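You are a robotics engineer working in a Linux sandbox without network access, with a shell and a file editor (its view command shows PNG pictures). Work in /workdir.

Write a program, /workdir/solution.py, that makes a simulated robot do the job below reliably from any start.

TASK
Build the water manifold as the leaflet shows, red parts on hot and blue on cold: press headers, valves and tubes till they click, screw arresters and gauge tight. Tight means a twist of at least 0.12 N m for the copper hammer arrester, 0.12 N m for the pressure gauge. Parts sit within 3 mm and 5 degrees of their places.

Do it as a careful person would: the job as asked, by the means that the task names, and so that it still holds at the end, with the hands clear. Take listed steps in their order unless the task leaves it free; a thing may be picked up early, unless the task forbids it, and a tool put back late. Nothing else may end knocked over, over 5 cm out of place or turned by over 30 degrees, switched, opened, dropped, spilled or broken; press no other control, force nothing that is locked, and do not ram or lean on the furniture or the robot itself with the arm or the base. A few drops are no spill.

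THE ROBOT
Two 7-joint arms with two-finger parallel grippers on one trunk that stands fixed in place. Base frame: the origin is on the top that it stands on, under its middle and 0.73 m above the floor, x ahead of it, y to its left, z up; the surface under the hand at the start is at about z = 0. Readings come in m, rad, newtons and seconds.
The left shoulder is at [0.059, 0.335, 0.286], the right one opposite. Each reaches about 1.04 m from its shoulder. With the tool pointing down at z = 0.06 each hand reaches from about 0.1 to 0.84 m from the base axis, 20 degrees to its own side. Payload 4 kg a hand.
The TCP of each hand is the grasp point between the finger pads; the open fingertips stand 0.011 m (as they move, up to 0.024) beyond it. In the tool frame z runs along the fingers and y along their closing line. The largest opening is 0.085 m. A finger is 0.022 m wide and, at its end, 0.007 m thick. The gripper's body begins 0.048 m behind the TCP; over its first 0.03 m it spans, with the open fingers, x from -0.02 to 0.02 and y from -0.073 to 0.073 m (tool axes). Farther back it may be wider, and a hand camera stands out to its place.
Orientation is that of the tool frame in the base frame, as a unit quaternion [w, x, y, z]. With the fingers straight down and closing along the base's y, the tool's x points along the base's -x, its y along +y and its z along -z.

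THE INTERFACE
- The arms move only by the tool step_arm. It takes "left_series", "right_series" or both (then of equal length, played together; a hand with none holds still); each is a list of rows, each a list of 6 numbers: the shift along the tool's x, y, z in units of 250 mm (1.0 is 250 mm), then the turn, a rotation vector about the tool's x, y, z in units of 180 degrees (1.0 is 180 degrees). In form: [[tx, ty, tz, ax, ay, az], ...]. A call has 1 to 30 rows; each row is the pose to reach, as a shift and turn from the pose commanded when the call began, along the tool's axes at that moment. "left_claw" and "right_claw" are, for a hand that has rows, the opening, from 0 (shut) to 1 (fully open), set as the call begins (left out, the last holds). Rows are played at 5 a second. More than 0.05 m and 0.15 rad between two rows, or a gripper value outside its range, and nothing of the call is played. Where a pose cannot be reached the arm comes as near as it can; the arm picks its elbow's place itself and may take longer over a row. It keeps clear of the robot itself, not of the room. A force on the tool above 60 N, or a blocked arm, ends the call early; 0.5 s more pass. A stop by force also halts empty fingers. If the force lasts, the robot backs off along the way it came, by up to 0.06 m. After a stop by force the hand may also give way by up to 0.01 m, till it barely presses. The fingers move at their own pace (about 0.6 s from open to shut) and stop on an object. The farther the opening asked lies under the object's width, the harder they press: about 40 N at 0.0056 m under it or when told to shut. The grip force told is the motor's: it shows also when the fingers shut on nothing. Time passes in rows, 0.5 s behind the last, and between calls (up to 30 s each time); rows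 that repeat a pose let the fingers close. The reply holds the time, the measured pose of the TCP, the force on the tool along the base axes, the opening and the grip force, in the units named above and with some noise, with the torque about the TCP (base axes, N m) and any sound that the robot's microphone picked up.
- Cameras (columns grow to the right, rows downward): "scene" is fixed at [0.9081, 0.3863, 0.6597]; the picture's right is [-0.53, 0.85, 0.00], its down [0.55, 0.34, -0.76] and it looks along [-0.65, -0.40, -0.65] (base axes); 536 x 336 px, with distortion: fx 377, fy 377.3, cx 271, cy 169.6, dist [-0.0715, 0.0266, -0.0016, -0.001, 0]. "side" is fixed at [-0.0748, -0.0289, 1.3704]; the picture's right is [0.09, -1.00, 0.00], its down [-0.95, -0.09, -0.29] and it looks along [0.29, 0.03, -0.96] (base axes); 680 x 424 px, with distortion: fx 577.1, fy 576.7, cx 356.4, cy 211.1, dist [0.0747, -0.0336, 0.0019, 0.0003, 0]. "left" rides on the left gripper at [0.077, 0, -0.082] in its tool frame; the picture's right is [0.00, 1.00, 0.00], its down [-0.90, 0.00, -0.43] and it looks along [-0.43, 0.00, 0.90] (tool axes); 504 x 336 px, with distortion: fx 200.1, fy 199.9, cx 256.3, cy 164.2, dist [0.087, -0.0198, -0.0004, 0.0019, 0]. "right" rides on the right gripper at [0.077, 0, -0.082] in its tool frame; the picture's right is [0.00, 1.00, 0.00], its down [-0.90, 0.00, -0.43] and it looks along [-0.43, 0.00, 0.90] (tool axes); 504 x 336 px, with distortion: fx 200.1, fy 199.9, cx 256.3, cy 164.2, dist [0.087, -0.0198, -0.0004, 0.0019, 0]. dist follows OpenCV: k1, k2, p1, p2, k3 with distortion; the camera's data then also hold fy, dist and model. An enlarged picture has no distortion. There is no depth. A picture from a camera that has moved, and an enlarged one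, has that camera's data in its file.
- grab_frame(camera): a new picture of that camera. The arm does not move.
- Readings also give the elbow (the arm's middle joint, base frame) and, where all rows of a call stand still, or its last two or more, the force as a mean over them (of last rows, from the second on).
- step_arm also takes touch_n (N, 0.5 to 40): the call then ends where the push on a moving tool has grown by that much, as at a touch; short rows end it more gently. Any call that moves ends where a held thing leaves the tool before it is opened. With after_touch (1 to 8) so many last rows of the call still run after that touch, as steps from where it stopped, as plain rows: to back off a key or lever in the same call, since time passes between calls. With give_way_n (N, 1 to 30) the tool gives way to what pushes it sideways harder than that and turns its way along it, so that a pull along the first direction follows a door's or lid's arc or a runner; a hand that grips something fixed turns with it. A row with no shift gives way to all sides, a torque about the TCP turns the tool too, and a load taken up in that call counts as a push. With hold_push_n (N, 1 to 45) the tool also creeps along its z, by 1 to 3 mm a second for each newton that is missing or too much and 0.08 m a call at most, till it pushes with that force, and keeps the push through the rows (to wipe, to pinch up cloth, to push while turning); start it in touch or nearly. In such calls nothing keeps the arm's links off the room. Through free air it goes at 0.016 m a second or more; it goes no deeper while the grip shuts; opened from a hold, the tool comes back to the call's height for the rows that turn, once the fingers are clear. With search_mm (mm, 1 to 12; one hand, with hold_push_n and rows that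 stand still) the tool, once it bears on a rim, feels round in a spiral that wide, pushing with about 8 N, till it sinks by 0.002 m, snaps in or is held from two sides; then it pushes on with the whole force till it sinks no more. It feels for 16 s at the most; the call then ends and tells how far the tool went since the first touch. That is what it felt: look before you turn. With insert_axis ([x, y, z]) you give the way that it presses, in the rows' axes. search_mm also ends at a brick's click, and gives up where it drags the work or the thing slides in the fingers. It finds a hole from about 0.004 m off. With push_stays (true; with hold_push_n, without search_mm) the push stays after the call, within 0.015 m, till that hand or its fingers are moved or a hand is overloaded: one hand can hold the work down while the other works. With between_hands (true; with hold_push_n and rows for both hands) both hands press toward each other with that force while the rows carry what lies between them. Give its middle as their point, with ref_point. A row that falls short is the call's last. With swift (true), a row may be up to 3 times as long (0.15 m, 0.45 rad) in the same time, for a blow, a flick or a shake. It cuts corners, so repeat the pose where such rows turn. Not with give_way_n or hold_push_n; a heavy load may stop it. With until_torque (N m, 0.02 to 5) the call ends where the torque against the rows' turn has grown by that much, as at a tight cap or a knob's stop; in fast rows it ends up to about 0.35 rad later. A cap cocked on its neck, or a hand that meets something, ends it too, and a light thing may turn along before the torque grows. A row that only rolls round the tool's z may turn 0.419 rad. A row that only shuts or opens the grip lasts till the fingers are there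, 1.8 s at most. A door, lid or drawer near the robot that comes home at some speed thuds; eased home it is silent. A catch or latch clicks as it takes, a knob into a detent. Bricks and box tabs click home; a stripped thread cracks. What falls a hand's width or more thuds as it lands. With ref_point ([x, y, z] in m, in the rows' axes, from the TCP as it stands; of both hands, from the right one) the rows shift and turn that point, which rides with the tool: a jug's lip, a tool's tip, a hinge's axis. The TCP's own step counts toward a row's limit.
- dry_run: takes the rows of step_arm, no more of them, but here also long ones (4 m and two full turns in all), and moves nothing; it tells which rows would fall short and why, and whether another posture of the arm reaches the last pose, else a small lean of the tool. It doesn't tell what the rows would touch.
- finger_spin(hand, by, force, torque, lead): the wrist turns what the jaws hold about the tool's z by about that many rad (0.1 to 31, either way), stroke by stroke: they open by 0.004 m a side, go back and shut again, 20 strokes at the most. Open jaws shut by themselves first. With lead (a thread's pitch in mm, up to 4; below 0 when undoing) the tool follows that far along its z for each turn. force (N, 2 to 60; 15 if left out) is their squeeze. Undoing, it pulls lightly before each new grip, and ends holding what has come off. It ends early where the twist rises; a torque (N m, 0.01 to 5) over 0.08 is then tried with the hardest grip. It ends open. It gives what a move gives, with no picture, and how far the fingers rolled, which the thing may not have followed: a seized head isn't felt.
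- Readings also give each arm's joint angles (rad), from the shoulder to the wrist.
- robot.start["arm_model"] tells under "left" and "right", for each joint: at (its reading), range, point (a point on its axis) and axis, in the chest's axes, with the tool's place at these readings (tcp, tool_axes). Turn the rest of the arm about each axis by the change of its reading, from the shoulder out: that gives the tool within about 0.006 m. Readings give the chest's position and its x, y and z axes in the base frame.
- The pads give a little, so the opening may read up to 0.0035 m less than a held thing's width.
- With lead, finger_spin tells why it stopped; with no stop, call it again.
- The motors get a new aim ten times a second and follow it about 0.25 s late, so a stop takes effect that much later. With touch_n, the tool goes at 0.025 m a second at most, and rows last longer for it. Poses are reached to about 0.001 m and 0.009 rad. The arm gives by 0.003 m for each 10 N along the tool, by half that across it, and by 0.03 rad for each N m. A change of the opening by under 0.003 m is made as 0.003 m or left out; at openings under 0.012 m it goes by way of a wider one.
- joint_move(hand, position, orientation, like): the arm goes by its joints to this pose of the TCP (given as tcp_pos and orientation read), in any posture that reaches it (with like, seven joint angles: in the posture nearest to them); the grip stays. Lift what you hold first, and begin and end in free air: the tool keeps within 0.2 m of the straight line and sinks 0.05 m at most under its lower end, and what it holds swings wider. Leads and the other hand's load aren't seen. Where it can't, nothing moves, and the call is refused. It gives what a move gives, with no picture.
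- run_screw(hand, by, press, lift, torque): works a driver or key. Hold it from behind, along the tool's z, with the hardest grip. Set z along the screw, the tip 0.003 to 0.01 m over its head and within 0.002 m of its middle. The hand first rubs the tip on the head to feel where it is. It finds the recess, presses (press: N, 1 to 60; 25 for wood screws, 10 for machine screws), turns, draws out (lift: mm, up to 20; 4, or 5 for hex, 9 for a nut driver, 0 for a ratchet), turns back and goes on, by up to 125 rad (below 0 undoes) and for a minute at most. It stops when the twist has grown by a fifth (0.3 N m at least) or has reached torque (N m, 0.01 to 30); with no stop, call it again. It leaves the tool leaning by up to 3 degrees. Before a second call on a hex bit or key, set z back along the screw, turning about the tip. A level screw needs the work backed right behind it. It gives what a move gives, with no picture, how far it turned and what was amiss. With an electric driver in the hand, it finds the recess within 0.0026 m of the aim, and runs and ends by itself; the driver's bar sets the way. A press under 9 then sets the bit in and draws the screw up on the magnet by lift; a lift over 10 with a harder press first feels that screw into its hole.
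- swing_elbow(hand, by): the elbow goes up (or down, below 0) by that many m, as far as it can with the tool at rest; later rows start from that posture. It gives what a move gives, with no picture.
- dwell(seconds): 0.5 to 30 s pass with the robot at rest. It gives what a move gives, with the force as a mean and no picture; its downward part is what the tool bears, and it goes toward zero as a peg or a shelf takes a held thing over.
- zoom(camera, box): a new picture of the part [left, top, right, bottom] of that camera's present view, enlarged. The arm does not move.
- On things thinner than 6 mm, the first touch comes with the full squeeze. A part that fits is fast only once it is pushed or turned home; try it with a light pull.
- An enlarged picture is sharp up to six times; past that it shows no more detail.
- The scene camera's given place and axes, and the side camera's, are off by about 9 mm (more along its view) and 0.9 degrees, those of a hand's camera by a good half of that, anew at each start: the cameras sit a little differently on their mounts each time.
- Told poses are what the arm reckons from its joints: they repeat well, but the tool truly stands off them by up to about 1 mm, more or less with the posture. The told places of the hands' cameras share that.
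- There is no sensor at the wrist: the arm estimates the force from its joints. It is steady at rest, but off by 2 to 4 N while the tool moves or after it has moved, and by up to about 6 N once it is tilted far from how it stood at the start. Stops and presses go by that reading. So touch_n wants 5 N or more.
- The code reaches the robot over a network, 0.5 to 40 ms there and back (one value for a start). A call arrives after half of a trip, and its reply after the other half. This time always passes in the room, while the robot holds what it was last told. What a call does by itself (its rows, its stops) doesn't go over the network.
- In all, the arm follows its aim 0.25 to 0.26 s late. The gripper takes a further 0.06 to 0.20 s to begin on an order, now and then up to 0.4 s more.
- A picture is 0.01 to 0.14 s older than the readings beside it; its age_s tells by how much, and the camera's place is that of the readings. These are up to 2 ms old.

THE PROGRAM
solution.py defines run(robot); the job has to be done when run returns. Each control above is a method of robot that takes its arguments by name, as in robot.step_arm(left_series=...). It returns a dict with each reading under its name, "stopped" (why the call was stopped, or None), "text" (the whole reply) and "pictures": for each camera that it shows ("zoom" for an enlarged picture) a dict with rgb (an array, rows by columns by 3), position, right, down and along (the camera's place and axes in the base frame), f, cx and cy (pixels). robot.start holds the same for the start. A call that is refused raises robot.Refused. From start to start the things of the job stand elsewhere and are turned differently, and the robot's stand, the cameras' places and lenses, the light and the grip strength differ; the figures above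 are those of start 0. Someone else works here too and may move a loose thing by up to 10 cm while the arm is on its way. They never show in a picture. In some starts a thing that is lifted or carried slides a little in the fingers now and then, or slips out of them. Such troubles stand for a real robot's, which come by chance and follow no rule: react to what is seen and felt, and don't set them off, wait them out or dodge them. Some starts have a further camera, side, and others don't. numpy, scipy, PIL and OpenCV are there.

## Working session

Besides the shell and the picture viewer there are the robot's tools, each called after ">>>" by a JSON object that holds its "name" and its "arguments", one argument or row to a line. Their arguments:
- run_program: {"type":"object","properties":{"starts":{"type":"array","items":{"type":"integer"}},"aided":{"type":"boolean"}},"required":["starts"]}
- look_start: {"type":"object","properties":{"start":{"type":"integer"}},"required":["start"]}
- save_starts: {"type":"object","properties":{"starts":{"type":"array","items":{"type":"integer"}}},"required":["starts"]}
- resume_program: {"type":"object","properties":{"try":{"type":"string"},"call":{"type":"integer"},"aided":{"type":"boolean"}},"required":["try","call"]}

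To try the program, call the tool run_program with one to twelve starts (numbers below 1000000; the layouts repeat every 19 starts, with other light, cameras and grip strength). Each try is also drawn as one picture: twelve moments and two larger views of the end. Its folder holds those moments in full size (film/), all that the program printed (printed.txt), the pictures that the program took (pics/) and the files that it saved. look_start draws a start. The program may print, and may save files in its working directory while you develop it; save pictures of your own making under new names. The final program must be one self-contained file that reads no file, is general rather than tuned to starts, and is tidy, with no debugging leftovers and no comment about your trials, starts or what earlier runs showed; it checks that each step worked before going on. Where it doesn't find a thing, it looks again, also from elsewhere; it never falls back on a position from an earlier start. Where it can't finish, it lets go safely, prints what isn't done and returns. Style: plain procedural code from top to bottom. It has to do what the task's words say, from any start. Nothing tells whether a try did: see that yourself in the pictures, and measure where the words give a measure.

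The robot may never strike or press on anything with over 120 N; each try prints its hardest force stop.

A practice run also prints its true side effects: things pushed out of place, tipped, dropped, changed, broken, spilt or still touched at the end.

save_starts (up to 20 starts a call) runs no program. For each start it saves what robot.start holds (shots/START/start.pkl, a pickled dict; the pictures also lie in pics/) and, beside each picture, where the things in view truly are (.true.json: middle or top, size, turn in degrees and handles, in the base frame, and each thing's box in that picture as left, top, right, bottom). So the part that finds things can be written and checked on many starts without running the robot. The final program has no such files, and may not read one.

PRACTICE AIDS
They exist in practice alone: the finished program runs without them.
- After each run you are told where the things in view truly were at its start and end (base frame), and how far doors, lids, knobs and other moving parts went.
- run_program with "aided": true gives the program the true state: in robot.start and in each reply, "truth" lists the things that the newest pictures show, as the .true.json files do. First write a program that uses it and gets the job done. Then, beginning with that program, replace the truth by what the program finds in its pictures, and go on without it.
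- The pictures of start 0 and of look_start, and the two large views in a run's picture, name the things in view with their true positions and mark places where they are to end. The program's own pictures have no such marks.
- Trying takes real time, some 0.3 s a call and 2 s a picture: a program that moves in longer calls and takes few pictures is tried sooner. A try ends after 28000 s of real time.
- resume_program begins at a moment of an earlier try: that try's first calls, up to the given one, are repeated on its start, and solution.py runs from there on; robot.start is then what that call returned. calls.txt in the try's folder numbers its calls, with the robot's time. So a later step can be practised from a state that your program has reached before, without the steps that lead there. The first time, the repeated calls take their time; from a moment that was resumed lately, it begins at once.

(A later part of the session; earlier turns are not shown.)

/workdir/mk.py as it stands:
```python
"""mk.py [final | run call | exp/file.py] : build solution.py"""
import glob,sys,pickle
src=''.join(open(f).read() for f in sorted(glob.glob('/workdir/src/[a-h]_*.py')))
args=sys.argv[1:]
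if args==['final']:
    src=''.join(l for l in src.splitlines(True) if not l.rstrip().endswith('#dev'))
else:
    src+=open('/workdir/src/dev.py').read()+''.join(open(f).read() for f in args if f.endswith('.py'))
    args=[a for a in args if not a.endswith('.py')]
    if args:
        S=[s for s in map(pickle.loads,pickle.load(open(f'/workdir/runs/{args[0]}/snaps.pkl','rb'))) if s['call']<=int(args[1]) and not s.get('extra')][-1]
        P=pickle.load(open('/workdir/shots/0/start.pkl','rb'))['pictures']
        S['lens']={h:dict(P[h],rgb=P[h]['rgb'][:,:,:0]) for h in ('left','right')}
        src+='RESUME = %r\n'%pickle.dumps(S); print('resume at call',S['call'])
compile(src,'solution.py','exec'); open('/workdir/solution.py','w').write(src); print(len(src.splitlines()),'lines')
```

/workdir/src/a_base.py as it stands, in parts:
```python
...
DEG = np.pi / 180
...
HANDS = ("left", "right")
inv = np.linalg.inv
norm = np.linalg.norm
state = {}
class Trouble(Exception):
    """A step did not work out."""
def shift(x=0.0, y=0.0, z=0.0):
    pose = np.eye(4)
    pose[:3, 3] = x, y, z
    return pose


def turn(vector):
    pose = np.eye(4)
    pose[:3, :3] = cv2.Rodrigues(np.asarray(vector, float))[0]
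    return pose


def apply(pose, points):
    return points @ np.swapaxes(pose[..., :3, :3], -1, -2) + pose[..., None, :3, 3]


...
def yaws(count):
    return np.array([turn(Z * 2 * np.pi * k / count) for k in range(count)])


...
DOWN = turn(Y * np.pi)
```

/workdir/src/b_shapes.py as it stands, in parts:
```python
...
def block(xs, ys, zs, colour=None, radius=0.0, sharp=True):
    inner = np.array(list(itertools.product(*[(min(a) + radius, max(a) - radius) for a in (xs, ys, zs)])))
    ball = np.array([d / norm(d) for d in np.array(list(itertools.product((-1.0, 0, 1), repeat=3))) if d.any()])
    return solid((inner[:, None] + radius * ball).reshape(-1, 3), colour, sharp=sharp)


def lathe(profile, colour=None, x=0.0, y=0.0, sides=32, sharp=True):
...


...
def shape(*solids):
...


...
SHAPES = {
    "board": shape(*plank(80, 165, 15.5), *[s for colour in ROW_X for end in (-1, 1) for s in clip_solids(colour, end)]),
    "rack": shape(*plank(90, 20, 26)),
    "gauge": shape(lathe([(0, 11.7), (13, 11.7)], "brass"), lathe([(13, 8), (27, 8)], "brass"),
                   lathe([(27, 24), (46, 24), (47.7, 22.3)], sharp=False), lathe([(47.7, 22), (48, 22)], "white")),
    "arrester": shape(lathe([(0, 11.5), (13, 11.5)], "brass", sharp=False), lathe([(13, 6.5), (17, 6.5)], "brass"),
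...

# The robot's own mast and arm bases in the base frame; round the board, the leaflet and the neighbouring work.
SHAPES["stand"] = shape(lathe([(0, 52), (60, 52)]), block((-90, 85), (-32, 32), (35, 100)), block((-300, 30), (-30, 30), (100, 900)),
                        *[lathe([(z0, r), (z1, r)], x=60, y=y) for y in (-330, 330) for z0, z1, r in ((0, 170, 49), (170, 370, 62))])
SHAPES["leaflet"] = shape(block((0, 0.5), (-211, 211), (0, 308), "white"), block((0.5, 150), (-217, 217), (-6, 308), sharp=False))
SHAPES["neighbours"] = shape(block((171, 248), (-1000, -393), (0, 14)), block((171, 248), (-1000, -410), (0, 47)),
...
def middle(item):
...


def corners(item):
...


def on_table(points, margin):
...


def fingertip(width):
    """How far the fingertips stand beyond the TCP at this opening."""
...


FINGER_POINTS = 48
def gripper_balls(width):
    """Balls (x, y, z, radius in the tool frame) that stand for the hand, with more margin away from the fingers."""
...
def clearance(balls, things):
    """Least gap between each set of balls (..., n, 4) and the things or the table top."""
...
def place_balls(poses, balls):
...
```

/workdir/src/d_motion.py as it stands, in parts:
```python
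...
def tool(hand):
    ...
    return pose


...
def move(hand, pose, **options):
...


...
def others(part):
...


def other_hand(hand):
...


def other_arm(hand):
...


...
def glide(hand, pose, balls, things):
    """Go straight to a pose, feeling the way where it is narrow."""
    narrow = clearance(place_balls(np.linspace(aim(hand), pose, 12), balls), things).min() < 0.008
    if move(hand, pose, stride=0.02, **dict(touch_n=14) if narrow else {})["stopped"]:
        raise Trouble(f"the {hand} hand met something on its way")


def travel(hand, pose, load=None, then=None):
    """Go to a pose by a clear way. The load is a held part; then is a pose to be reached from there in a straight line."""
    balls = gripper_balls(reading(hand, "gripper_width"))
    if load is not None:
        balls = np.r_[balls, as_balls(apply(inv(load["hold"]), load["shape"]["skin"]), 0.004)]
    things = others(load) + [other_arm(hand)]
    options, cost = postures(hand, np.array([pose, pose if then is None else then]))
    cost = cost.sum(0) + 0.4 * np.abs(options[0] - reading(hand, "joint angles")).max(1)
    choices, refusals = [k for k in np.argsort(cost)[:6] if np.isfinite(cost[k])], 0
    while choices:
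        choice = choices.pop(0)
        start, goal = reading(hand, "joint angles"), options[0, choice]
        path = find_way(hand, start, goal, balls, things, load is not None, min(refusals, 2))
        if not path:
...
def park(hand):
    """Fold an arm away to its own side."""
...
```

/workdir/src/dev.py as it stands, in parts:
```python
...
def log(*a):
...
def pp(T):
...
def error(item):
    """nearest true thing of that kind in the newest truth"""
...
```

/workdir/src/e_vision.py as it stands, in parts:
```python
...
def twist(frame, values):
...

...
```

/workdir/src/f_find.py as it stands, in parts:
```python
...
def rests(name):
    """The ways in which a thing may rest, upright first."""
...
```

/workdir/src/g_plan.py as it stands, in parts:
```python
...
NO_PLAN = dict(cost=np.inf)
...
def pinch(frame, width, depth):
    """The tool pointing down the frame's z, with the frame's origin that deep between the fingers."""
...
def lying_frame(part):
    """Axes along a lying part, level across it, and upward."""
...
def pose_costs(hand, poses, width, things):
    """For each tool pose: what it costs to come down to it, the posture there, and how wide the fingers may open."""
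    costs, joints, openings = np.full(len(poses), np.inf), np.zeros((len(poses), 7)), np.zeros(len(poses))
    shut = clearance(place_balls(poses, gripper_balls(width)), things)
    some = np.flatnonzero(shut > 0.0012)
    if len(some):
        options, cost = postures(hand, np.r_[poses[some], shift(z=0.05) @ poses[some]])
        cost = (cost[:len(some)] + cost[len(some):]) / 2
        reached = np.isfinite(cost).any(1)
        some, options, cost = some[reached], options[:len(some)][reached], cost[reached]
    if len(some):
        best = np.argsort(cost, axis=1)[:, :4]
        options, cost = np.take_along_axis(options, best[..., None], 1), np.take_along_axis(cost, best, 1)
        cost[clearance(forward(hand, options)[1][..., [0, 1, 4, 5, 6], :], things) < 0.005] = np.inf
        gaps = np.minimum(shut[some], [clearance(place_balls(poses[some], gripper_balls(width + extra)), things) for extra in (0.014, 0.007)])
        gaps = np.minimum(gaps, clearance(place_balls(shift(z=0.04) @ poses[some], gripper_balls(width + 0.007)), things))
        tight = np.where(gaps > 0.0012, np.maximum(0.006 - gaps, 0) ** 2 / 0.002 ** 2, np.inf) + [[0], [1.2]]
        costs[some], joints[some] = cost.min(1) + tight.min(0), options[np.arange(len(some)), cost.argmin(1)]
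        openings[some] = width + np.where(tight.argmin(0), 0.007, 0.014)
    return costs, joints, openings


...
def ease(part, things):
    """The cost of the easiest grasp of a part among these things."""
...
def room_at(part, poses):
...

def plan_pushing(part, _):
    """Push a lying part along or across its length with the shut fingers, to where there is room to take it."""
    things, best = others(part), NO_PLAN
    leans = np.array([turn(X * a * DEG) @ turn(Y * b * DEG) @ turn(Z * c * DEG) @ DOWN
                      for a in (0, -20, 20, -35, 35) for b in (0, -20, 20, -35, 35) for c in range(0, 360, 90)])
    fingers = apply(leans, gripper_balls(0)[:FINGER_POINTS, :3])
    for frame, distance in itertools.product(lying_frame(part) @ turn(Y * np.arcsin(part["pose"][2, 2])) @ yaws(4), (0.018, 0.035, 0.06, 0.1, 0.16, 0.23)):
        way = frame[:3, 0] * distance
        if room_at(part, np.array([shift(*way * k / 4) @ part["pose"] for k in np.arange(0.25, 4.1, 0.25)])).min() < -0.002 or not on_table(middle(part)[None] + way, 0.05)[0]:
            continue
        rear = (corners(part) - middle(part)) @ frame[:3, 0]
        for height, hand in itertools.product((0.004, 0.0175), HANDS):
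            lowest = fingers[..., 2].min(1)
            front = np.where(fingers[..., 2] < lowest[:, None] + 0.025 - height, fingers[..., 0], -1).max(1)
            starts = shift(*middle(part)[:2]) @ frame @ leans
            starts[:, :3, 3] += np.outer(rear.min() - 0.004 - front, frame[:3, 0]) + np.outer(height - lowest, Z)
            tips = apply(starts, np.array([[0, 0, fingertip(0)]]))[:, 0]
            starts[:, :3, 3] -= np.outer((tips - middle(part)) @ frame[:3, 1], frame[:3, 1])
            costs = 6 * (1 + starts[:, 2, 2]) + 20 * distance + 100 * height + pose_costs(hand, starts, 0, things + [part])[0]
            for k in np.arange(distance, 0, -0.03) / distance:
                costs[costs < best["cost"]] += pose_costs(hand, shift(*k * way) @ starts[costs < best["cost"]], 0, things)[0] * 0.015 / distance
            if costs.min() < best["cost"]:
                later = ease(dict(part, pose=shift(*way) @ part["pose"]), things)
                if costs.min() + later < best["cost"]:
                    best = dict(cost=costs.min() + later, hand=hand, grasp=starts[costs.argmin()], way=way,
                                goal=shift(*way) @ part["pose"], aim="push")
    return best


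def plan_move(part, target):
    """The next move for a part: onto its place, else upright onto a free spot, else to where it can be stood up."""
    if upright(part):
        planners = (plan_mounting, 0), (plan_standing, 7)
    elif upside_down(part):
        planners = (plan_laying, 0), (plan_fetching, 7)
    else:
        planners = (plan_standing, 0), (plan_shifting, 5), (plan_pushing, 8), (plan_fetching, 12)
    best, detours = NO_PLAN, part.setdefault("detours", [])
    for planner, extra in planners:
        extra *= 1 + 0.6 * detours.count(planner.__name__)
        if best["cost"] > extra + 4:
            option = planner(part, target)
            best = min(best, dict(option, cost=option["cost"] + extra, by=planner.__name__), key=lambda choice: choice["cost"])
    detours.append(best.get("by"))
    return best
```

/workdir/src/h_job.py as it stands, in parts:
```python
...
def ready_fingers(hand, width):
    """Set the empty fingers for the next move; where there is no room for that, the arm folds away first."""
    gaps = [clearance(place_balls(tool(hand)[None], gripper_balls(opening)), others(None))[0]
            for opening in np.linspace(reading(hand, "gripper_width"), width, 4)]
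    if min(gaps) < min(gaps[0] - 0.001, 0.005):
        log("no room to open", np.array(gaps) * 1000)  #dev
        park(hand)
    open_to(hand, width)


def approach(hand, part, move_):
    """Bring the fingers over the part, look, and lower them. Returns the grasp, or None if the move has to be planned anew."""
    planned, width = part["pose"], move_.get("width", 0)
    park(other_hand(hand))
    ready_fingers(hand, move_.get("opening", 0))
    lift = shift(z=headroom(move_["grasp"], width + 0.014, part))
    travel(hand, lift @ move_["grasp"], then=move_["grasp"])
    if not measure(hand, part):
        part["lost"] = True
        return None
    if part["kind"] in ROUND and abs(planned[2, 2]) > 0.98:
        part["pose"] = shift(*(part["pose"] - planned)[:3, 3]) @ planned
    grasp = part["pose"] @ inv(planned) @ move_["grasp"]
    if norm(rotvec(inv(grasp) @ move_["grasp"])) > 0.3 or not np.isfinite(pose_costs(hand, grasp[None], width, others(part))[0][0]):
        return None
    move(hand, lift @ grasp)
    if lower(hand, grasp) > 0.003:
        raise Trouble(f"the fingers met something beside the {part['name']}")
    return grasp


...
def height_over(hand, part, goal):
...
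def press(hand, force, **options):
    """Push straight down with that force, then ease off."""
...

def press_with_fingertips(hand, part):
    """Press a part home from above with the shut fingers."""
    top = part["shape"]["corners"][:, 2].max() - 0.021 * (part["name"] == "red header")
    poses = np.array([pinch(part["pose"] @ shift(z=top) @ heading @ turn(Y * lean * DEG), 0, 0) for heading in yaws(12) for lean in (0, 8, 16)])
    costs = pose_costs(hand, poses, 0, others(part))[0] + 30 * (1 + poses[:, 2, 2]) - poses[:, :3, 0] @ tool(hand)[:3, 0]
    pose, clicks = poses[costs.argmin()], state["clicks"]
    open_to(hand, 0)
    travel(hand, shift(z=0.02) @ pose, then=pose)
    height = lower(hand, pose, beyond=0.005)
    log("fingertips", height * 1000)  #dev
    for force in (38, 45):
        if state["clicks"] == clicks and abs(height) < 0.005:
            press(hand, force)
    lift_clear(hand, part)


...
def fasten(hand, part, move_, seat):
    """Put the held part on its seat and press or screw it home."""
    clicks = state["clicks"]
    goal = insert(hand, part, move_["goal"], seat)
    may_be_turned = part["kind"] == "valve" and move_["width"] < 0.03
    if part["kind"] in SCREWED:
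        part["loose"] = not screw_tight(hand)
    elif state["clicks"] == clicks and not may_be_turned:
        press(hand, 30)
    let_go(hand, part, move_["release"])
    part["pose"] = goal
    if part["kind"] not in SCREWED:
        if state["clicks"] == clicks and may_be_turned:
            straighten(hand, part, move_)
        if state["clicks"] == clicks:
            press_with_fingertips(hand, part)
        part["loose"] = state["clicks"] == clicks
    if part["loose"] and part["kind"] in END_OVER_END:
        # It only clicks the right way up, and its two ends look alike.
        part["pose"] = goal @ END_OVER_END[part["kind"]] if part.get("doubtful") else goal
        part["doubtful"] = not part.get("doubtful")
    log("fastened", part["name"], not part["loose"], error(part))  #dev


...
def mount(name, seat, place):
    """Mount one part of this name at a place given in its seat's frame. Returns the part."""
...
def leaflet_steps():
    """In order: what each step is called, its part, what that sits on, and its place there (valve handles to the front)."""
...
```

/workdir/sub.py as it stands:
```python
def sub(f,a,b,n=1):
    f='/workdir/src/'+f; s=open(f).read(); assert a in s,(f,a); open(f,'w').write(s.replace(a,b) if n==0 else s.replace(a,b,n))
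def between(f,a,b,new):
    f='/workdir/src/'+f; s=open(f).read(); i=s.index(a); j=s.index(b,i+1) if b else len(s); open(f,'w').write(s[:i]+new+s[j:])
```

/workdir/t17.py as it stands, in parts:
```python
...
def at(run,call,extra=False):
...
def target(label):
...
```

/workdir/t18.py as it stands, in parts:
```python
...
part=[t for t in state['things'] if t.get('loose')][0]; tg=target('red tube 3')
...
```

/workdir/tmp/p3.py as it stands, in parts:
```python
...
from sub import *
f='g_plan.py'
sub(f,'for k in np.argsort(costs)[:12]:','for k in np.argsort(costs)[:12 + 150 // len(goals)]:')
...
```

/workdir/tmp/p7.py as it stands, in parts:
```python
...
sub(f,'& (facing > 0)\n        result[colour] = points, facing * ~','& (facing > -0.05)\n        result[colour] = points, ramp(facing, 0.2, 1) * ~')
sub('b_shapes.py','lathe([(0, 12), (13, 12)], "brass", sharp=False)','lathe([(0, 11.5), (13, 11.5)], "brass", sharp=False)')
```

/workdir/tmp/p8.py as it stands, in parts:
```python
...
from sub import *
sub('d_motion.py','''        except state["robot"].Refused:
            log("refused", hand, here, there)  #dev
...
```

```bash
cd /workdir && grep -H "hold_push_n': \(3[3-9]\|4[0-9]\)" runs/0{0,1}*/trace.txt | grep -v "w0.0" | cut -c1-230 | head -20; ls old; grep -n "for force in" -B3 -A6 old/*/h_job.py | head -60
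```

```text
dev0.py
final_a.py
src_023
src_026
src_029
src_ctx4
src_final_a
x0.py
x1.py
x2.py
old/src_023/h_job.py-252-    travel(hand, shift(z=0.02) @ pose, then=pose)
old/src_023/h_job.py-253-    height = lower(hand, pose, beyond=0.005)
old/src_023/h_job.py-254-    log("fingertips", height * 1000)  #dev
old/src_023/h_job.py:255:    for force in (38, 45):
old/src_023/h_job.py-256-        if state["clicks"] == clicks and abs(height) < 0.005:
old/src_023/h_job.py-257-            press(hand, force)
old/src_023/h_job.py-258-    lift_clear(hand, part)
old/src_023/h_job.py-259-
old/src_023/h_job.py-260-
old/src_023/h_job.py-261-def straighten(hand, part, move_):
--
old/src_026/h_job.py-288-    travel(hand, shift(z=0.02) @ pose, then=pose)
old/src_026/h_job.py-289-    height = lower(hand, pose, beyond=0.005)
old/src_026/h_job.py-290-    log("fingertips", height * 1000)  #dev
old/src_026/h_job.py:291:    for force in (38, 45):
old/src_026/h_job.py-292-        if state["clicks"] == clicks and abs(height) < 0.005:
old/src_026/h_job.py-293-            press(hand, force)
old/src_026/h_job.py-294-    lift_clear(hand, part)
old/src_026/h_job.py-295-
old/src_026/h_job.py-296-
old/src_026/h_job.py-297-def straighten(hand, part, move_):
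--
old/src_029/h_job.py-303-    travel(hand, shift(z=0.02) @ pose, then=pose)
old/src_029/h_job.py-304-    height = lower(hand, pose, beyond=0.005)
old/src_029/h_job.py-305-    log("fingertips", height * 1000)  #dev
old/src_029/h_job.py:306:    for force in (38, 45):
old/src_029/h_job.py-307-        if state["clicks"] == clicks and abs(height) < 0.005:
old/src_029/h_job.py-308-            press(hand, force)
old/src_029/h_job.py-309-    lift_clear(hand, part)
old/src_029/h_job.py-310-
old/src_029/h_job.py-311-
old/src_029/h_job.py-312-def straighten(hand, part, move_):
--
old/src_ctx4/h_job.py-216-    travel(hand, shift(z=0.02) @ pose, then=pose)
old/src_ctx4/h_job.py-217-    height = lower(hand, pose, beyond=0.005)
old/src_ctx4/h_job.py-218-    log("fingertips", height * 1000)  #dev
old/src_ctx4/h_job.py:219:    for force in (38, 45):
old/src_ctx4/h_job.py-220-        if state["clicks"] == clicks and abs(height) < 0.005:
old/src_ctx4/h_job.py-221-            press(hand, force)
old/src_ctx4/h_job.py-222-    lift_clear(hand, part)
old/src_ctx4/h_job.py-223-
old/src_ctx4/h_job.py-224-
old/src_ctx4/h_job.py-225-def fasten(hand, part, move_, seat):
--
old/src_final_a/h_job.py-265-    travel(hand, shift(z=0.02) @ pose, then=pose)
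old/src_final_a/h_job.py-266-    height = lower(hand, pose, beyond=0.005)
old/src_final_a/h_job.py-267-    log("fingertips", height * 1000)  #dev
old/src_final_a/h_job.py:268:    for force in (38, 45):
old/src_final_a/h_job.py-269-        if state["clicks"] == clicks and abs(height) < 0.005:
old/src_final_a/h_job.py-270-            press(hand, force)
old/src_final_a/h_job.py-271-    lift_clear(hand, part)
old/src_final_a/h_job.py-272-
old/src_final_a/h_job.py-273-
old/src_final_a/h_job.py-274-def straighten(hand, part, move_):grep: runs/00*/trace.txt: No such file or directory
```

```bash
cd /workdir && cat > tmp/edit.py <<'EOF'
from sub import *
between('b_shapes.py','''# The robot's own mast and arm bases''','''SHAPES["leaflet"]''','''
def stand_shape(margin):
    """The robot's own mast and arm bases in the base frame."""
    return shape(lathe([(0, 52 + margin), (60, 52 + margin)]), block((-90, 85), (-32, 32), (35, 100)), block((-300, 30), (-30, 30), (100, 900)),
                 *[lathe([(z0, r), (z1, r)], x=60, y=y) for y in (-330, 330) for z0, z1, r in ((0, 170, 46.5 + margin), (170, 370, 62))])


# The arms do not let a hand come closer to the stand than the berth.
SHAPES["stand"], BERTH = stand_shape(0), dict(shape=stand_shape(10), pose=np.eye(4))
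# Round the board: the leaflet and the neighbouring work.
''')
sub('g_plan.py','''    shut = clearance(place_balls(poses, gripper_balls(width)), things)
''','''    things = things + [BERTH]
    shut = clearance(place_balls(poses, gripper_balls(width)), things)
''')
sub('d_motion.py','things = others(load) + [other_arm(hand)]','things = others(load) + [other_arm(hand), BERTH]')
sub('h_job.py','gripper_balls(opening)), others(None))[0]','gripper_balls(opening)), others(None) + [BERTH])[0]')
sub('d_motion.py','''    if move(hand, pose, stride=0.02, **dict(touch_n=14) if narrow else {})["stopped"]:
        raise Trouble(f"the {hand} hand met something on its way")''','''    stopped = move(hand, pose, stride=0.02, **dict(touch_n=14) if narrow else {})["stopped"]
    if stopped:
        raise Trouble(f"the {hand} arm was stopped on its way: {stopped}")''')
sub('h_job.py','''f"the fingers met something beside the {part['name']}"''','''f"the fingers did not get down beside the {part['name']}"''')
between('g_plan.py','def plan_pushing','def plan_move','''def pushes(part):
    """Ways to push a lying part: the spot pushed (x along the push), the distance, a cost and the poses that the part goes through.
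    It is pushed along or across its length; a long one can also be swung round by its end."""
    shares, centre = np.arange(1, 17) / 16, shift(*middle(part)[:2])
    for frame in centre @ lying_frame(part) @ turn(Y * np.arcsin(part["pose"][2, 2])) @ yaws(4):
        rear, side = apply(inv(frame), corners(part)).min(0)[:2]
        for distance in (0.018, 0.035, 0.06, 0.1, 0.16, 0.23):
            yield frame @ shift(rear), distance, 20 * distance, [shift(*frame[:3, 0] * distance * k) @ part["pose"] for k in shares]
        for end in (side, -side) if 0.04 < -side < 0.06 else ():
            pivot = frame @ shift(y=0.3 * end)
            yield frame @ shift(rear, end), 0.01, 8, [twist(pivot, [0, 0, 0, 0, 0, -np.sign(end) * k / 2]) @ part["pose"] for k in shares]


def plan_pushing(part, _):
    """Push a lying part with the shut fingers to where there is room to take it."""
    things, best = others(part), NO_PLAN
    leans = np.array([turn(X * a * DEG) @ turn(Y * b * DEG) @ turn(Z * c * DEG) @ DOWN
                      for a in (0, -20, 20, -35, 35) for b in (0, -20, 20, -35, 35) for c in range(0, 360, 90)])
    fingers = apply(leans, gripper_balls(0)[:FINGER_POINTS, :3])
    lowest, least = fingers[..., 2].min(1), min(room_at(part, part["pose"][None])[0], 0) - 0.002
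    for spot, distance, cost, course in pushes(part):
        if room_at(part, np.array(course)).min() < least or not on_table(apply(course[-1], part["shape"]["centre"][None]), 0.05)[0]:
            continue
        way = spot[:3, 0] * distance
        for height, hand in itertools.product((0.004, 0.0175), HANDS):
            front = np.where(fingers[..., 2] < lowest[:, None] + 0.025 - height, fingers[..., 0], -1).max(1)
            starts = leans.copy()
            starts[:, :3, 3] = np.c_[-0.004 - front, -fingertip(0) * leans[:, 1, 2], height - lowest]
            starts = spot @ starts
            costs = cost + 6 * (1 + starts[:, 2, 2]) + 100 * height + pose_costs(hand, starts, 0, things + [part])[0]
            for k in np.arange(distance, 0, -0.03) / distance:
                costs[costs < best["cost"]] += pose_costs(hand, shift(*k * way) @ starts[costs < best["cost"]], 0, things)[0] * 0.015 / distance
            if costs.min() < best["cost"]:
                later = ease(dict(part, pose=course[-1]), things)
                if costs.min() + later < best["cost"]:
                    best = dict(cost=costs.min() + later, hand=hand, grasp=starts[costs.argmin()], way=way, goal=course[-1], aim="push")
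    return best


''')
EOF
PYTHONPATH=. python tmp/edit.py && grep -n "def twist" -A8 src/e_vision.py && cat vis.py | head -20 && python mk.py && python t18.py | tail -4
```

```text
223:def twist(frame, values):
224-    return frame @ shift(*values[:3]) @ turn(values[3:]) @ inv(frame)
225-
226-
227-ON_TABLE = np.array([5 * MM, 5 * MM, 0.02 * MM, 0.02 * DEG, 0.02 * DEG, 10 * DEG])
228-ANYHOW = np.array([4 * MM] * 3 + [8 * DEG] * 3)
229-MOUNT_DOUBT = np.array([4 * MM] * 3 + [1 * DEG] * 3)
230-
231-
import pickle,sys,glob,os
os.chdir('/workdir')
for f in sorted(glob.glob('src/[a-h]_*.py'))+['src/dev.py']: exec(compile(open(f).read(),f,'exec'))
from tile import tile
from truths import truth
def load(run,n=None):
    L=pickle.load(open(f'runs/{run}/pics.pkl','rb'))[:n]; state['mount']={l['hand']:l.get('mount0',l.get('mount')) for l in L}; state['things']=[thing('stand',np.eye(4))]
    out=[]
    for l in L:
        p=prepare(l['hand'],l['tool'],l['width'],l); p['tag']=l['tag']; p['src']=l; out.append(p)
    return out
def draw(p,things=(),cls=False):
    im=np.ascontiguousarray(p['raw'][:,:,::-1])
    if cls:
        pal=dict(red=(0,0,255),copper=(0,110,255),brass=(0,255,255),wood=(0,120,0),blue=(255,0,0),dark=(120,0,120),white=(255,255,255))
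        st=np.stack([p['colours'][k]*(0.6 if k in('table','wood') else 1) for k in pal],-1)
        im=(np.array(list(pal.values()))[st.argmax(-1)]*np.stack([p['colours'][k] for k in pal],-1).max(-1)[...,None]/255).astype(np.uint8)
    for t in things:
        for s in t['shape']['solids']:
            h=cv2.convexHull((project(p,apply(t['pose'],s['points'])).clip(-2000,2000)*16).astype(np.int32))
1927 lines
plan_standing inf None None  0.1
plan_shifting inf None None  1.1
plan_pushing 11.316967378464716 right [-0.008  0.006 -0.   ] (101.0 239.4 30.4 | -39.2 35.0 180.0) 3.2
plan_fetching inf None None  0.2
```

```bash
cd /workdir && cat > t19.py <<'EOF'
"""parts lying against the robot's bases: t19.py name"""
exec(open('/workdir/t17.py').read().split("if __name__")[0])
def code(m): return 'NONE' if m['cost']>100 else '%s%.0f%s'%(m['hand'][0].upper(),m['cost'],{'place':'','push':'P','table':'>' if m['goal'][2,2]>0.9 else '~'}[m['aim']])
name,label,call={'tube':('red tube','red tube 3',10000),'valve':('red valve','red valve 3',420),'arrester':('arrester','hot arrester',150)}[sys.argv[1]]
rng=np.random.default_rng(int(sys.argv[2]))
for centre,R in (((0.06,0.33),0.0465),((0.06,-0.33),0.0465),((0,0),0.052)):
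  for ang in (-80,-40,0,30,70):
    at('029_start5033',call); 
    if centre[1]>0.3 and ang>20: continue
    if centre[1]==0 and abs(ang)<35: continue
    part=[t for t in state['things'] if t.get('loose') and t['name']==name][0]; part['detours']=[]; part.pop('tried',None)
    tg=target(label); rest=rests(name)[1]
    a=ang*DEG+rng.uniform(-.2,.2); best=None
    yaw=a+np.pi/2+np.pi*rng.integers(2)-np.arctan2(rest[1,2],rest[0,2]); off=rng.uniform(-0.012,0.012)
    for d in np.arange(0.05,0.12,0.0005):
        pose=shift(*centre)@turn(Z*a)@shift(d,off)@turn(-Z*a)@turn(Z*yaw)@rest
        if room_at(part,pose[None])[0]>-0.0003: break
    part['pose']=pose; line=[]; t0=time.time()
    for _ in range(7):
        m=plan_move(part,tg); line.append(code(m))
        if m['cost']>100 or m['aim']=='place': break
        part['pose']=m['goal']; state['hand']=m['hand']
    print(name,centre,ang,round(d*1000),round(off*1000),' '.join(line),'%.0fs'%(time.time()-t0),flush=True)
EOF
nproc; (for k in tube valve arrester; do OMP_NUM_THREADS=1 python t19.py $k 1 > tmp/t19_$k.txt 2>&1 & done; wait); cat tmp/t19_*.txt
```

```text
2
arrester (0.06, 0.33) -80 60 -9 L17P L7> L0 8s
arrester (0.06, 0.33) -40 59 -5 R17P L14~ L2> L0 12s
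arrester (0.06, 0.33) 0 59 -2 L17P L12~ L2> L0 12s
arrester (0.06, -0.33) -80 60 -11 R17P R5> L1 9s
arrester (0.06, -0.33) -40 59 -4 R19P R4> L1 9s
arrester (0.06, -0.33) 0 60 -5 R16P R6> L1 10s
arrester (0.06, -0.33) 30 59 -2 R19P R9> L1 13s
arrester (0.06, -0.33) 70 60 -6 L22P L7> L0 9s
arrester (0, 0) -80 65 0 L20P L5> L0 9s
arrester (0, 0) -40 64 11 R27P L13~ L3> L0 12s
arrester (0, 0) 70 65 -5 L24P R14~ R2> L1 11s
red tube (0.06, 0.33) -80 54 -9 R24P R12~ L3> L0 12s
red tube (0.06, 0.33) -40 54 -5 R21P L11~ L2> L0 13s
red tube (0.06, 0.33) 0 55 -2 R19P L5> L0 8s
red tube (0.06, -0.33) -80 55 -11 R24P R14~ L3> L0 11s
red tube (0.06, -0.33) -40 54 -4 R21P R11~ R2> R0 11s
red tube (0.06, -0.33) 0 54 -5 R21P R11~ L3> L0 12s
red tube (0.06, -0.33) 30 54 -2 L19P R5> L1 10s
red tube (0.06, -0.33) 70 54 -6 NONE 8s
red tube (0, 0) -80 60 0 L22P L13~ L3> L0 10s
red tube (0, 0) -40 60 11 NONE 6s
red tube (0, 0) 70 60 -5 NONE 6s
red valve (0.06, 0.33) -80 58 -9 R14~ L3> L0 16s
red valve (0.06, 0.33) -40 58 -5 R11~ R2> R0 11s
red valve (0.06, 0.33) 0 71 -2 L16P R10~ L3> L0 22s
red valve (0.06, -0.33) -80 59 -11 R28P R21~ R3> R1 25s
red valve (0.06, -0.33) -40 58 -4 NONE 9s
red valve (0.06, -0.33) 0 58 -5 R27P R13> L1 14s
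red valve (0.06, -0.33) 30 58 -2 L11~ L3> L1 9s
red valve (0.06, -0.33) 70 72 -6 L9~ L4> L1 7s
red valve (0, 0) -80 77 0 L24P R19~ R3> R1 15s
red valve (0, 0) -40 77 11 R14~ R3> L1 10s
red valve (0, 0) 70 77 -5 NONE 7s
```

```bash
cd /workdir && python - <<'EOF'
from sub import *
sub('g_plan.py','''    leans = np.array([turn(X * a * DEG) @ turn(Y * b * DEG) @ turn(Z * c * DEG) @ DOWN
                      for a in (0, -20, 20, -35, 35) for b in (0, -20, 20, -35, 35) for c in range(0, 360, 90)])''','''    leans = np.array([turn(X * a * DEG) @ turn(Y * b * DEG) @ turn(Z * c * DEG) @ DOWN
                      for a, b in itertools.product((0, -20, 20, -35, 35, -55, 55), repeat=2) for c in range(0, 360, 90) if abs(a * b) < 2000])''')
EOF
(for k in tube valve; do OMP_NUM_THREADS=1 python t19.py $k 1 > tmp/t19_$k.txt 2>&1 & done; wait); cat tmp/t19_tube.txt tmp/t19_valve.txt
```

```text
red tube (0.06, 0.33) -80 54 -9 R24P R12~ L3> L0 11s
red tube (0.06, 0.33) -40 54 -5 R21P L11~ L2> L0 10s
red tube (0.06, 0.33) 0 55 -2 R19P L5> L0 8s
red tube (0.06, -0.33) -80 55 -11 R19P R11~ L3> L0 10s
red tube (0.06, -0.33) -40 54 -4 R21P R11~ R2> R0 11s
red tube (0.06, -0.33) 0 54 -5 R21P R11~ L3> L0 11s
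red tube (0.06, -0.33) 30 54 -2 L19P R5> L1 10s
red tube (0.06, -0.33) 70 54 -6 R26P R11~ L3> L0 11s
red tube (0, 0) -80 60 0 L22P L13~ L3> L0 10s
red tube (0, 0) -40 60 11 NONE 7s
red tube (0, 0) 70 60 -5 NONE 6s
red valve (0.06, 0.33) -80 58 -9 R14~ L3> L0 16s
red valve (0.06, 0.33) -40 58 -5 R11~ R2> R0 8s
red valve (0.06, 0.33) 0 71 -2 L16P R10~ L3> L0 18s
red valve (0.06, -0.33) -80 59 -11 R17P R8~ R2> R1 20s
red valve (0.06, -0.33) -40 58 -4 R17P R4> L1 16s
red valve (0.06, -0.33) 0 58 -5 R22P R15~ L4> L1 18s
red valve (0.06, -0.33) 30 58 -2 L11~ L3> L1 8s
red valve (0.06, -0.33) 70 72 -6 L9~ L4> L1 8s
red valve (0, 0) -80 77 0 L21P L9~ L3> L1 19s
red valve (0, 0) -40 77 11 R14~ R3> L1 14s
red valve (0, 0) 70 77 -5 R24P L11> L1 14s
```

```bash
cd /workdir
python mk.py 029_start5033 697
```

```text
resume at call 697
1928 lines
```

>>> {"name": "resume_program", "arguments": {
  "try": "029_start5033",
  "call": 697,
  "aided": true
}}

```text
start 5033: the program ran to its end; ended at 1851 s after 58 calls; force stops 0; side effects: none; picture: runs/030_start5033/film.png
truly, at the start (base frame, m): hot water header middle [0.409, 0.049, 0.026], turned -89.0 degrees; cold water header middle [0.469, 0.099, 0.026], turned -94.0 degrees; copper hammer arrester middle [0.538, 0.319, 0.014], turned 10.0 degrees; copper hammer arrester middle [0.133, -0.186, 0.014], turned 47.0 degrees; pressure gauge middle [0.397, -0.351, 0.024], turned -14.0 degrees; blue handled valve middle [0.436, -0.259, 0.011], turned 161.0 degrees; blue handled valve middle [0.256, -0.226, 0.011], turned 7.0 degrees; blue handled valve middle [0.325, -0.165, 0.011], turned 139.0 degrees; red handled valve middle [0.23, 0.24, 0.011], turned 32.0 degrees; red handled valve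 middle [0.007, 0.159, 0.011], turned 129.0 degrees; red handled valve middle [0.183, 0.147, 0.011], turned 7.0 degrees; red tube middle [0.24, 0.342, 0.051], turned -90.0 degrees; red tube middle [0.3, 0.342, 0.051], turned -90.0 degrees; red tube middle [0.36, 0.342, 0.051], turned -90.0 degrees; blue tube middle [0.24, -0.288, 0.051], turned -90.0 degrees; blue tube middle [0.3, -0.288, 0.051], turned -90.0 degrees
truly, at the end (base frame, m): hot water header middle [0.242, 0.027, 0.044], turned -90.0 degrees; cold water header middle [0.328, 0.027, 0.044], turned -90.0 degrees; copper hammer arrester middle [0.242, -0.056, 0.102], turned 5.0 degrees; copper hammer arrester middle [0.328, -0.028, 0.102], turned -40.0 degrees; pressure gauge middle [0.328, -0.083, 0.076], turned 73.0 degrees; blue handled valve middle [0.322, 0.137, 0.082], turned -90.0 degrees; blue handled valve middle [0.322, 0.082, 0.082], turned -89.0 degrees; blue handled valve middle [0.453, -0.167, 0.011], turned 160.0 degrees; red handled valve middle [0.236, 0.054, 0.082], turned -89.0 degrees; red handled valve middle [0.236, 0.109, 0.082], turned -89.0 degrees; red handled valve middle [0.236, -0.001, 0.082], turned -89.0 degrees; red tube middle [0.242, -0.001, 0.139], turned -90.0 degrees; red tube middle [0.242, 0.109, 0.139], turned -89.0 degrees; red tube middle [0.242, 0.054, 0.139], turned -120.0 degrees; blue tube middle [0.328, 0.137, 0.139], turned 0.0 degrees; blue tube middle [0.329, 0.027, 0.114], turned -50.0 degrees
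The manifold is built.
```

```bash
cd /workdir && tail -22 runs/030_start5033/log.txt | cut -c1-170; awk '$1>=195 && $1<=262' runs/029_start5033/log.txt | cut -c1-170; python - <<'EOF'
import cv2,numpy as np,glob
a=cv2.imread('/workdir/runs/029_start5033/film/11_1740s.png'); b=cv2.imread(sorted(glob.glob('/workdir/runs/030_start5033/film/*'))[-1])
cv2.imwrite('/workdir/tmp/o.png',np.hstack([cv2.resize(i[150:340,180:480],None,fx=2,fy=2,interpolation=cv2.INTER_CUBIC) for i in (a,b)]))
EOF
```

```text
 697 1729.0 move red tube push right 19.317 (101.0 239.4 30.4 | -39.2 35.0 180.0) -> (64.6 274.2 8.0 | -149.3 90.0 -171.4)
 705 1756.0 measure red tube 0.118 0.058 (0.0 -7.2 7.4 | 0.0 -0.0 -3.8) E[-143.8 44.5 -0.0 y70 t90 z[-3, 19]]
 718 1775.4 found red tube 0.843 (212.0 270.7 8.0 | -176.9 90.0 -156.9) [  0.95   0.89 332.  ]
 718 1775.4 sightings [(np.float64(0.84), False, 'E[0.3 0.3 -0.0 y70 t90 z[-3, 19]]')]
 718 1775.4 found again red tube False (212.0 270.7 8.0 | -176.9 90.0 -156.9) E[0.3 0.3 -0.0 y70 t90 z[-3, 19]]
 718 1775.4 move red tube table left 2.368 (274.9 247.8 28.1 | -20.0 40.0 180.0) -> (435.0 276.4 0.0 | -140.0 0.0 0.0)
 722 1782.5 measure red tube 0.795 0.643 (-0.0 0.1 0.3 | -0.0 0.0 0.1) E[0.5 0.2 -0.0 y70 t90 z[-3, 19]]
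 725 1786.2 grip red tube 15.600 E[0.5 -0.8 -0.0 y70 t90 z[-3, 19]]
 729 1801.7 set down red tube -0.183
 731 1804.6 move red tube place left 0.166 (435.0 276.4 72.7 | -20.0 0.0 180.0) -> (242.1 109.9 94.0 | 150.1 0.0 -0.0)
 736 1815.6 measure red tube 0.945 0.920 (-0.3 -0.4 -0.0 | -2.2 -0.0 -0.0) E[-0.1 -0.1 0.0 y-19 t0 z[0, 90]]
 739 1820.5 grip red tube 15.600 E[-0.1 -0.1 0.0 y-19 t0 z[0, 90]]
 745 1835.6 hold [0.76 0.78 0.63] (0.0 -0.0 0.3 | -0.0 -0.0 -0.0) E[0.4 0.1 0.1 y-89 t0 z[132, 223]]
 745 1835.6 seat red valve 0.867 (-0.1 0.2 -0.0 | 0.0 0.0 0.0) E[-0.1 0.7 -0.0 y-89 t0 z[52, 112]]
 747 1836.5 line up [0.84 0.83] [0.013 0.414] [ 0.207 -0.202]
 749 1839.0 touch red tube (-0.3 -0.1 1.9 | -0.0 -0.1 -0.2)
 750 1840.9 pressed 30 snap (242.3 108.5 166.9 | -90.0 0.2 -179.9) [-2.8  6.1 29.8]
 753 1844.4 fastened red tube True E[0.1 0.7 -0.0 y-89 t0 z[94, 184]]
 195  653.1 fastened arrester True 
 195  653.1 move blue valve table left 9.022 (312.0 -180.2 27.6 | 48.5 -30.0 180.0) -> (440.5 36.9 12.7 | -170.0 17.0 90.0)
 202  679.3 measure blue valve 0.931 0.951 (0.6 0.2 -0.1 | -0.0 0.2 -0.1) 
 205  684.0 grip blue valve 38.100 
 208  691.2 TROUBLE the left arm was stopped on its way: stopped (left hand): the held thing left the tool; the commanded pose is now the measured one
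 219  706.8 found blue valve 0.329 (496.4 -156.1 0.0 | 69.4 0.0 0.0) [  0.84   0.39 699.  ]
 219  706.8 found blue valve 0.779 (496.7 -116.6 12.2 | -1.0 -70.2 90.1) [   0.89    0.89 1000.  ]
 219  706.8 sightings [(np.float64(0.33), False, ''), (np.float64(0.78), True, '')]
 219  706.8 found again blue valve True (496.7 -116.6 12.2 | -1.0 -70.2 90.1) 
 219  706.8 move blue valve table left 11.351 (489.3 -146.5 24.2 | 179.1 30.0 180.0) -> (405.3 66.4 12.7 | 90.0 -70.2 90.0)
 222  740.0 measure blue valve 0.966 0.904 (-0.4 0.4 0.2 | -0.3 0.2 0.0) 
 225  745.4 grip blue valve 60.000 
 229  756.7 set down blue valve -0.534
 231  759.2 move blue valve table left 9.544 (473.9 62.1 33.1 | -175.7 -19.5 167.3) -> (435.3 96.4 0.0 | 40.0 0.0 0.0)
 235  769.9 measure blue valve 0.953 0.937 (0.1 -0.2 0.1 | 0.0 0.0 0.1) 
 238  774.6 grip blue valve 24.000 
 243  799.3 set down blue valve -0.711
 245  801.3 move blue valve place left 0.702 (440.1 100.4 45.0 | -50.0 0.0 180.0) -> (328.0 26.9 52.0 | -180.0 0.0 0.0)
 251  809.4 measure blue valve 0.914 0.927 (-1.1 -1.0 -0.0 | 1.5 0.0 0.0) 
 254  814.7 grip blue valve 38.100 
 259  831.4 hold [0.75 0.65 0.52] (-0.0 0.0 0.0 | -0.0 0.0 -0.0) 
 259  831.4 handle 0 0.600 0.600
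 259  831.4 seat blue header 0.931 (0.4 -0.2 -0.0 | 0.0 -0.0 -0.0) 
 261  834.6 touch blue valve (0.4 -0.5 0.1 | -0.0 -0.1 -0.2)
 262  836.5 pressed 30 thud (321.9 27.5 97.3 | 90.0 0.0 -179.7) [-5.1  8.  28.6]
```

View /workdir/tmp/o.png

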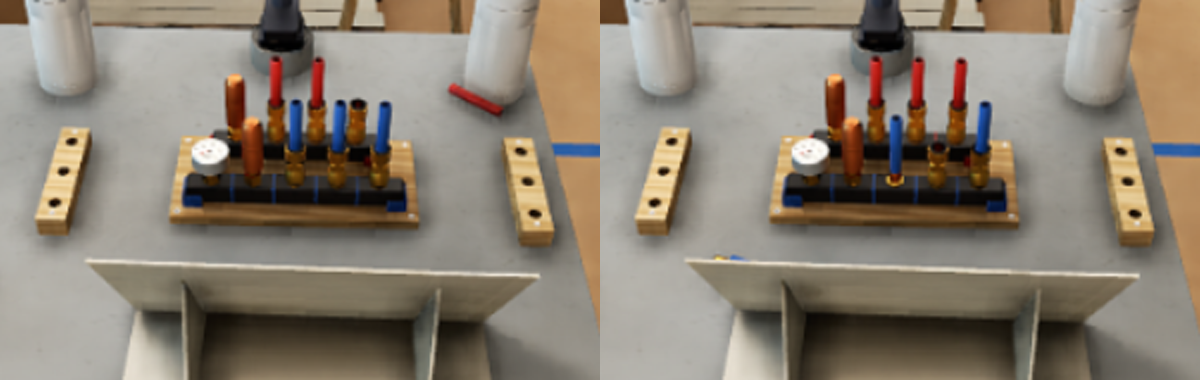

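```bash
cd /workdir && python - <<'EOF'
from sub import *
sub('h_job.py','''    elif state["clicks"] == clicks and not may_be_turned:
        press(hand, 30)
''','''    elif not may_be_turned:
        for force in (30, 37, 44):
            if state["clicks"] == clicks and height_over(hand, part, goal) > -0.002:
                press(hand, force)
''')
EOF
cat > exp/two.py <<'EOF'
def resume_build(done):
    n=0
    for label, name, seat, place in leaflet_steps():
        if label not in done and n<2: done[label] = mount(name, done[seat], place); n+=1
EOF
python mk.py 029_start5069 353 exp/two.py
```

```text
resume at call 353
1934 lines
```

>>> {"name": "resume_program", "arguments": {
  "try": "029_start5069",
  "call": 353,
  "aided": true
}}

```text
start 5069: the program ran to its end; ended at 1339 s after 63 calls; force stops 0; side effects: none; picture: runs/031_start5069/film.png
truly, at the start (base frame, m): hot water header middle [0.407, 0.577, 0.015], turned -88.0 degrees; cold water header middle [0.487, 0.407, 0.026], turned -88.0 degrees; copper hammer arrester middle [0.477, 0.676, 0.014], turned -105.0 degrees; copper hammer arrester middle [0.347, 0.234, 0.014], turned -170.0 degrees; pressure gauge middle [0.1, 0.111, 0.024], turned 56.0 degrees; blue handled valve middle [0.143, 0.32, 0.011], turned 165.0 degrees; blue handled valve middle [0.096, 0.221, 0.011], turned -110.0 degrees; blue handled valve middle [0.464, 0.12, 0.011], turned -141.0 degrees; red handled valve middle [0.126, 0.479, 0.011], turned 20.0 degrees; red handled valve middle [0.172, 0.585, 0.011], turned 72.0 degrees; red handled valve middle [0.097, 0.691, 0.011], turned 25.0 degrees; red tube middle [0.24, 0.742, 0.051], turned -90.0 degrees; red tube middle [0.3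, 0.742, 0.051], turned -90.0 degrees; red tube middle [0.36, 0.742, 0.051], turned -90.0 degrees; blue tube middle [0.24, 0.112, 0.051], turned -90.0 degrees; blue tube middle [0.3, 0.112, 0.051], turned -90.0 degrees
truly, at the end (base frame, m): hot water header middle [0.242, 0.427, 0.044], turned -90.0 degrees; cold water header middle [0.328, 0.427, 0.044], turned -90.0 degrees; copper hammer arrester middle [0.242, 0.344, 0.102], turned -150.0 degrees; copper hammer arrester middle [0.328, 0.372, 0.102], turned -149.0 degrees; pressure gauge middle [0.328, 0.317, 0.076], turned -41.0 degrees; blue handled valve middle [0.322, 0.427, 0.082], turned -91.0 degrees; blue handled valve middle [0.322, 0.482, 0.082], turned -89.0 degrees; blue handled valve middle [0.322, 0.537, 0.082], turned -91.0 degrees; red handled valve middle [0.236, 0.454, 0.082], turned -89.0 degrees; red handled valve middle [0.236, 0.4, 0.082], turned -91.0 degrees; red handled valve middle [0.097, 0.691, 0.011], turned 25.0 degrees; red tube middle [0.24, 0.742, 0.051], turned -90.0 degrees; red tube middle [0.3, 0.742, 0.051], turned -90.0 degrees; red tube middle [0.36, 0.742, 0.051], turned -90.0 degrees; blue tube middle [0.24, 0.112, 0.051], turned -90.0 degrees; blue tube middle [0.3, 0.112, 0.051], turned -90.0 degrees
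Not done: red valve 3, blue tube 1, blue tube 2, blue tube 3, red tube 1, red tube 2, red tube 3
```

```bash
cd /workdir && cut -c1-170 runs/031_start5069/log.txt; grep -B1 -A2 hold_push runs/031_start5069/trace.txt | cut -c1-200
```

```text
 353 1200.2 move red valve place right 3.608 (431.7 220.4 44.8 | 130.0 -8.0 180.0) -> (242.6 399.1 52.0 | 179.9 0.0 -0.0)
 361 1219.7 measure red valve 0.897 0.881 (-0.3 -0.7 -0.0 | 0.6 0.0 0.0) E[-0.7 -0.6 -0.0 y-50 t0 z[0, 60]]
 364 1224.6 grip red valve 37.900 E[-0.7 -0.6 -0.0 y-50 t1 z[0, 60]]
 371 1242.5 hold [0.78 0.65 0.62] (-0.0 -0.0 -0.0 | 0.0 0.0 0.0) E[-0.2 -0.6 -1.0 y-90 t1 z[91, 152]]
 371 1242.5 handle 0 0.507 0.507
 371 1242.5 seat red header 0.952 (-1.3 -0.1 -0.0 | 0.0 -0.0 -0.0) E[-0.6 -0.5 -0.5 y-90 t0 z[18, 69]]
 373 1245.5 touch red valve (0.5 -0.6 1.0 | 0.1 -0.1 -0.2)
 374 1247.5 pressed 30 None (234.5 399.4 95.8 | 90.1 -9.1 179.7) [ -4.3 -11.   26.6]
 376 1250.1 pressed 37 snap (235.2 399.8 91.8 | 89.9 -9.5 -179.7) [ -3.1 -14.3  35.1]
 380 1254.8 fastened red valve True E[-0.9 -1.0 -0.0 y-91 t0 z[52, 112]]
 380 1254.8 move red valve table left 3.070 (94.7 586.5 25.4 | 160.0 -50.0 180.0) -> (106.3 586.7 0.0 | 20.0 0.0 0.0)
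 387 1279.0 measure red valve 0.952 0.941 (-1.4 -0.4 1.1 | -0.0 -0.3 0.1) E[-0.2 0.4 -0.2 y70 t90 z[-7, 28]]
 390 1283.6 grip red valve 37.900 E[0.8 0.4 -0.2 y69 t90 z[-7, 28]]
 395 1298.9 set down red valve 0.398
 397 1301.4 move red valve place left 2.018 (112.2 588.8 45.0 | 110.0 0.0 180.0) -> (241.5 454.0 52.0 | 179.9 0.0 -0.0)
 402 1306.6 measure red valve 0.916 0.897 (-1.0 -0.2 -0.0 | -0.5 -0.0 -0.0) E[0.3 1.3 0.0 y111 t0 z[0, 60]]
 405 1311.3 grip red valve 37.900 E[0.3 1.3 0.0 y110 t0 z[0, 60]]
 409 1324.2 hold [0.77 0.66 0.45] (-0.0 0.0 -0.0 | -0.0 0.0 -0.0) E[0.3 -0.7 -0.4 y-89 t0 z[90, 151]]
 409 1324.2 handle 4 0.476 0.476
 409 1324.2 seat red header 0.890 (1.0 0.4 0.0 | -0.0 0.0 0.0) E[0.4 -0.1 -0.5 y-90 t0 z[18, 69]]
 411 1327.1 touch red valve (0.2 0.1 1.2 | -0.0 -0.3 0.2)
 412 1329.0 pressed 30 snap (235.8 454.3 97.1 | -90.2 0.2 179.4) [-2.6  0.4 29. ]
 415 1332.8 fastened red valve True E[0.2 0.5 -0.0 y-89 t0 z[52, 112]]
 373 1245.5 step_a r {'touch_n': 8} (234.7 397.7 97.9 | 90.0 -8.2 -179.9) F[-1.1, -0.9, -0.5] w37.9 stopped in row 2 (right hand): the force on the tool changed by as much as was asked; the commanded 
 374 1247.5 step_a r {'hold_push_n': 30} (234.5 399.4 95.8 | 90.1 -9.1 179.7) F[-4.3, -11.0, 26.6] w37.9  
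 375 1248.2 step_a r  (234.6 399.5 96.0 | 90.1 -9.0 179.7) F[-2.6, -5.8, 16.5] w37.9  
 376 1250.1 step_a r {'hold_push_n': 37} (235.2 399.8 91.8 | 89.9 -9.5 -179.7) F[-3.1, -14.3, 35.1] w37.9  heard: snap
 377 1250.8 step_a r  (235.2 399.8 91.8 | 89.9 -9.5 -179.7) F[-1.4, -6.2, 19.8] w37.9  
 378 1252.2 step_a r {'right_claw': 0.611} (235.3 399.8 91.7 | 89.9 -9.5 -179.6) F[0.2, -0.9, -0.2] w51.9  
--
 411 1327.1 step_a l {'touch_n': 8} (236.2 454.6 98.4 | -90.2 -0.2 179.7) F[0.0, 0.5, 1.5] w37.9 stopped in row 2 (left hand): the force on the tool changed by as much as was asked; the commanded pose
 412 1329.0 step_a l {'hold_push_n': 30} (235.8 454.3 97.1 | -90.2 0.2 179.4) F[-2.6, 0.4, 29.0] w37.9  heard: snap
 413 1329.8 step_a l  (235.8 454.2 97.2 | -90.2 0.2 179.4) F[3.4, -0.1, -10.7] w37.9  
 414 1331.3 step_a l {'left_claw': 0.611} (235.8 454.3 97.1 | -90.2 0.2 179.4) F[1.0, 0.6, 0.5] w51.7  
```

```bash
cd /workdir && python - <<'EOF'
from sub import *
sub('h_job.py','''    elif not may_be_turned:
        for force in (30, 37, 44):
            if state["clicks"] == clicks and height_over(hand, part, goal) > -0.002:
                press(hand, force)
''','''    elif state["clicks"] == clicks and not may_be_turned:
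        press(hand, 30)
''')
between('h_job.py','def press_with_fingertips','    travel(hand, shift(z=0.02) @ pose, then=pose)','''def press_with_fingertips(hand, part):
    """Press a part home from above with the shut fingers of the hand that can stand most upright there."""
    top = part["shape"]["corners"][:, 2].max() - 0.021 * (part["name"] == "red header")
    poses = np.array([pinch(part["pose"] @ shift(z=top) @ heading @ turn(Y * lean * DEG), 0, 0) for heading in yaws(12) for lean in (0, 4, 8, 16)])
    costs = {one: pose_costs(one, poses, 0, others(part))[0] + 25 * norm(poses[:, :2, 2], axis=1)
             + (1 - poses[:, :3, 0] @ tool(hand)[:3, 0] if one == hand else 3) for one in HANDS}
    hand = state["hand"] = min(HANDS, key=lambda one: costs[one].min())
    pose, clicks = poses[costs[hand].argmin()], state["clicks"]
    log("fingertip costs", [round(c.min(), 1) for c in costs.values()], pp(pose), error(part))  #dev
    park(other_hand(hand))
    ready_fingers(hand, 0)
''')
EOF
sed -i 's/n<2/n<1/' exp/two.py; python mk.py 029_start5069 353 exp/two.py
```

```text
resume at call 353
1936 lines
```

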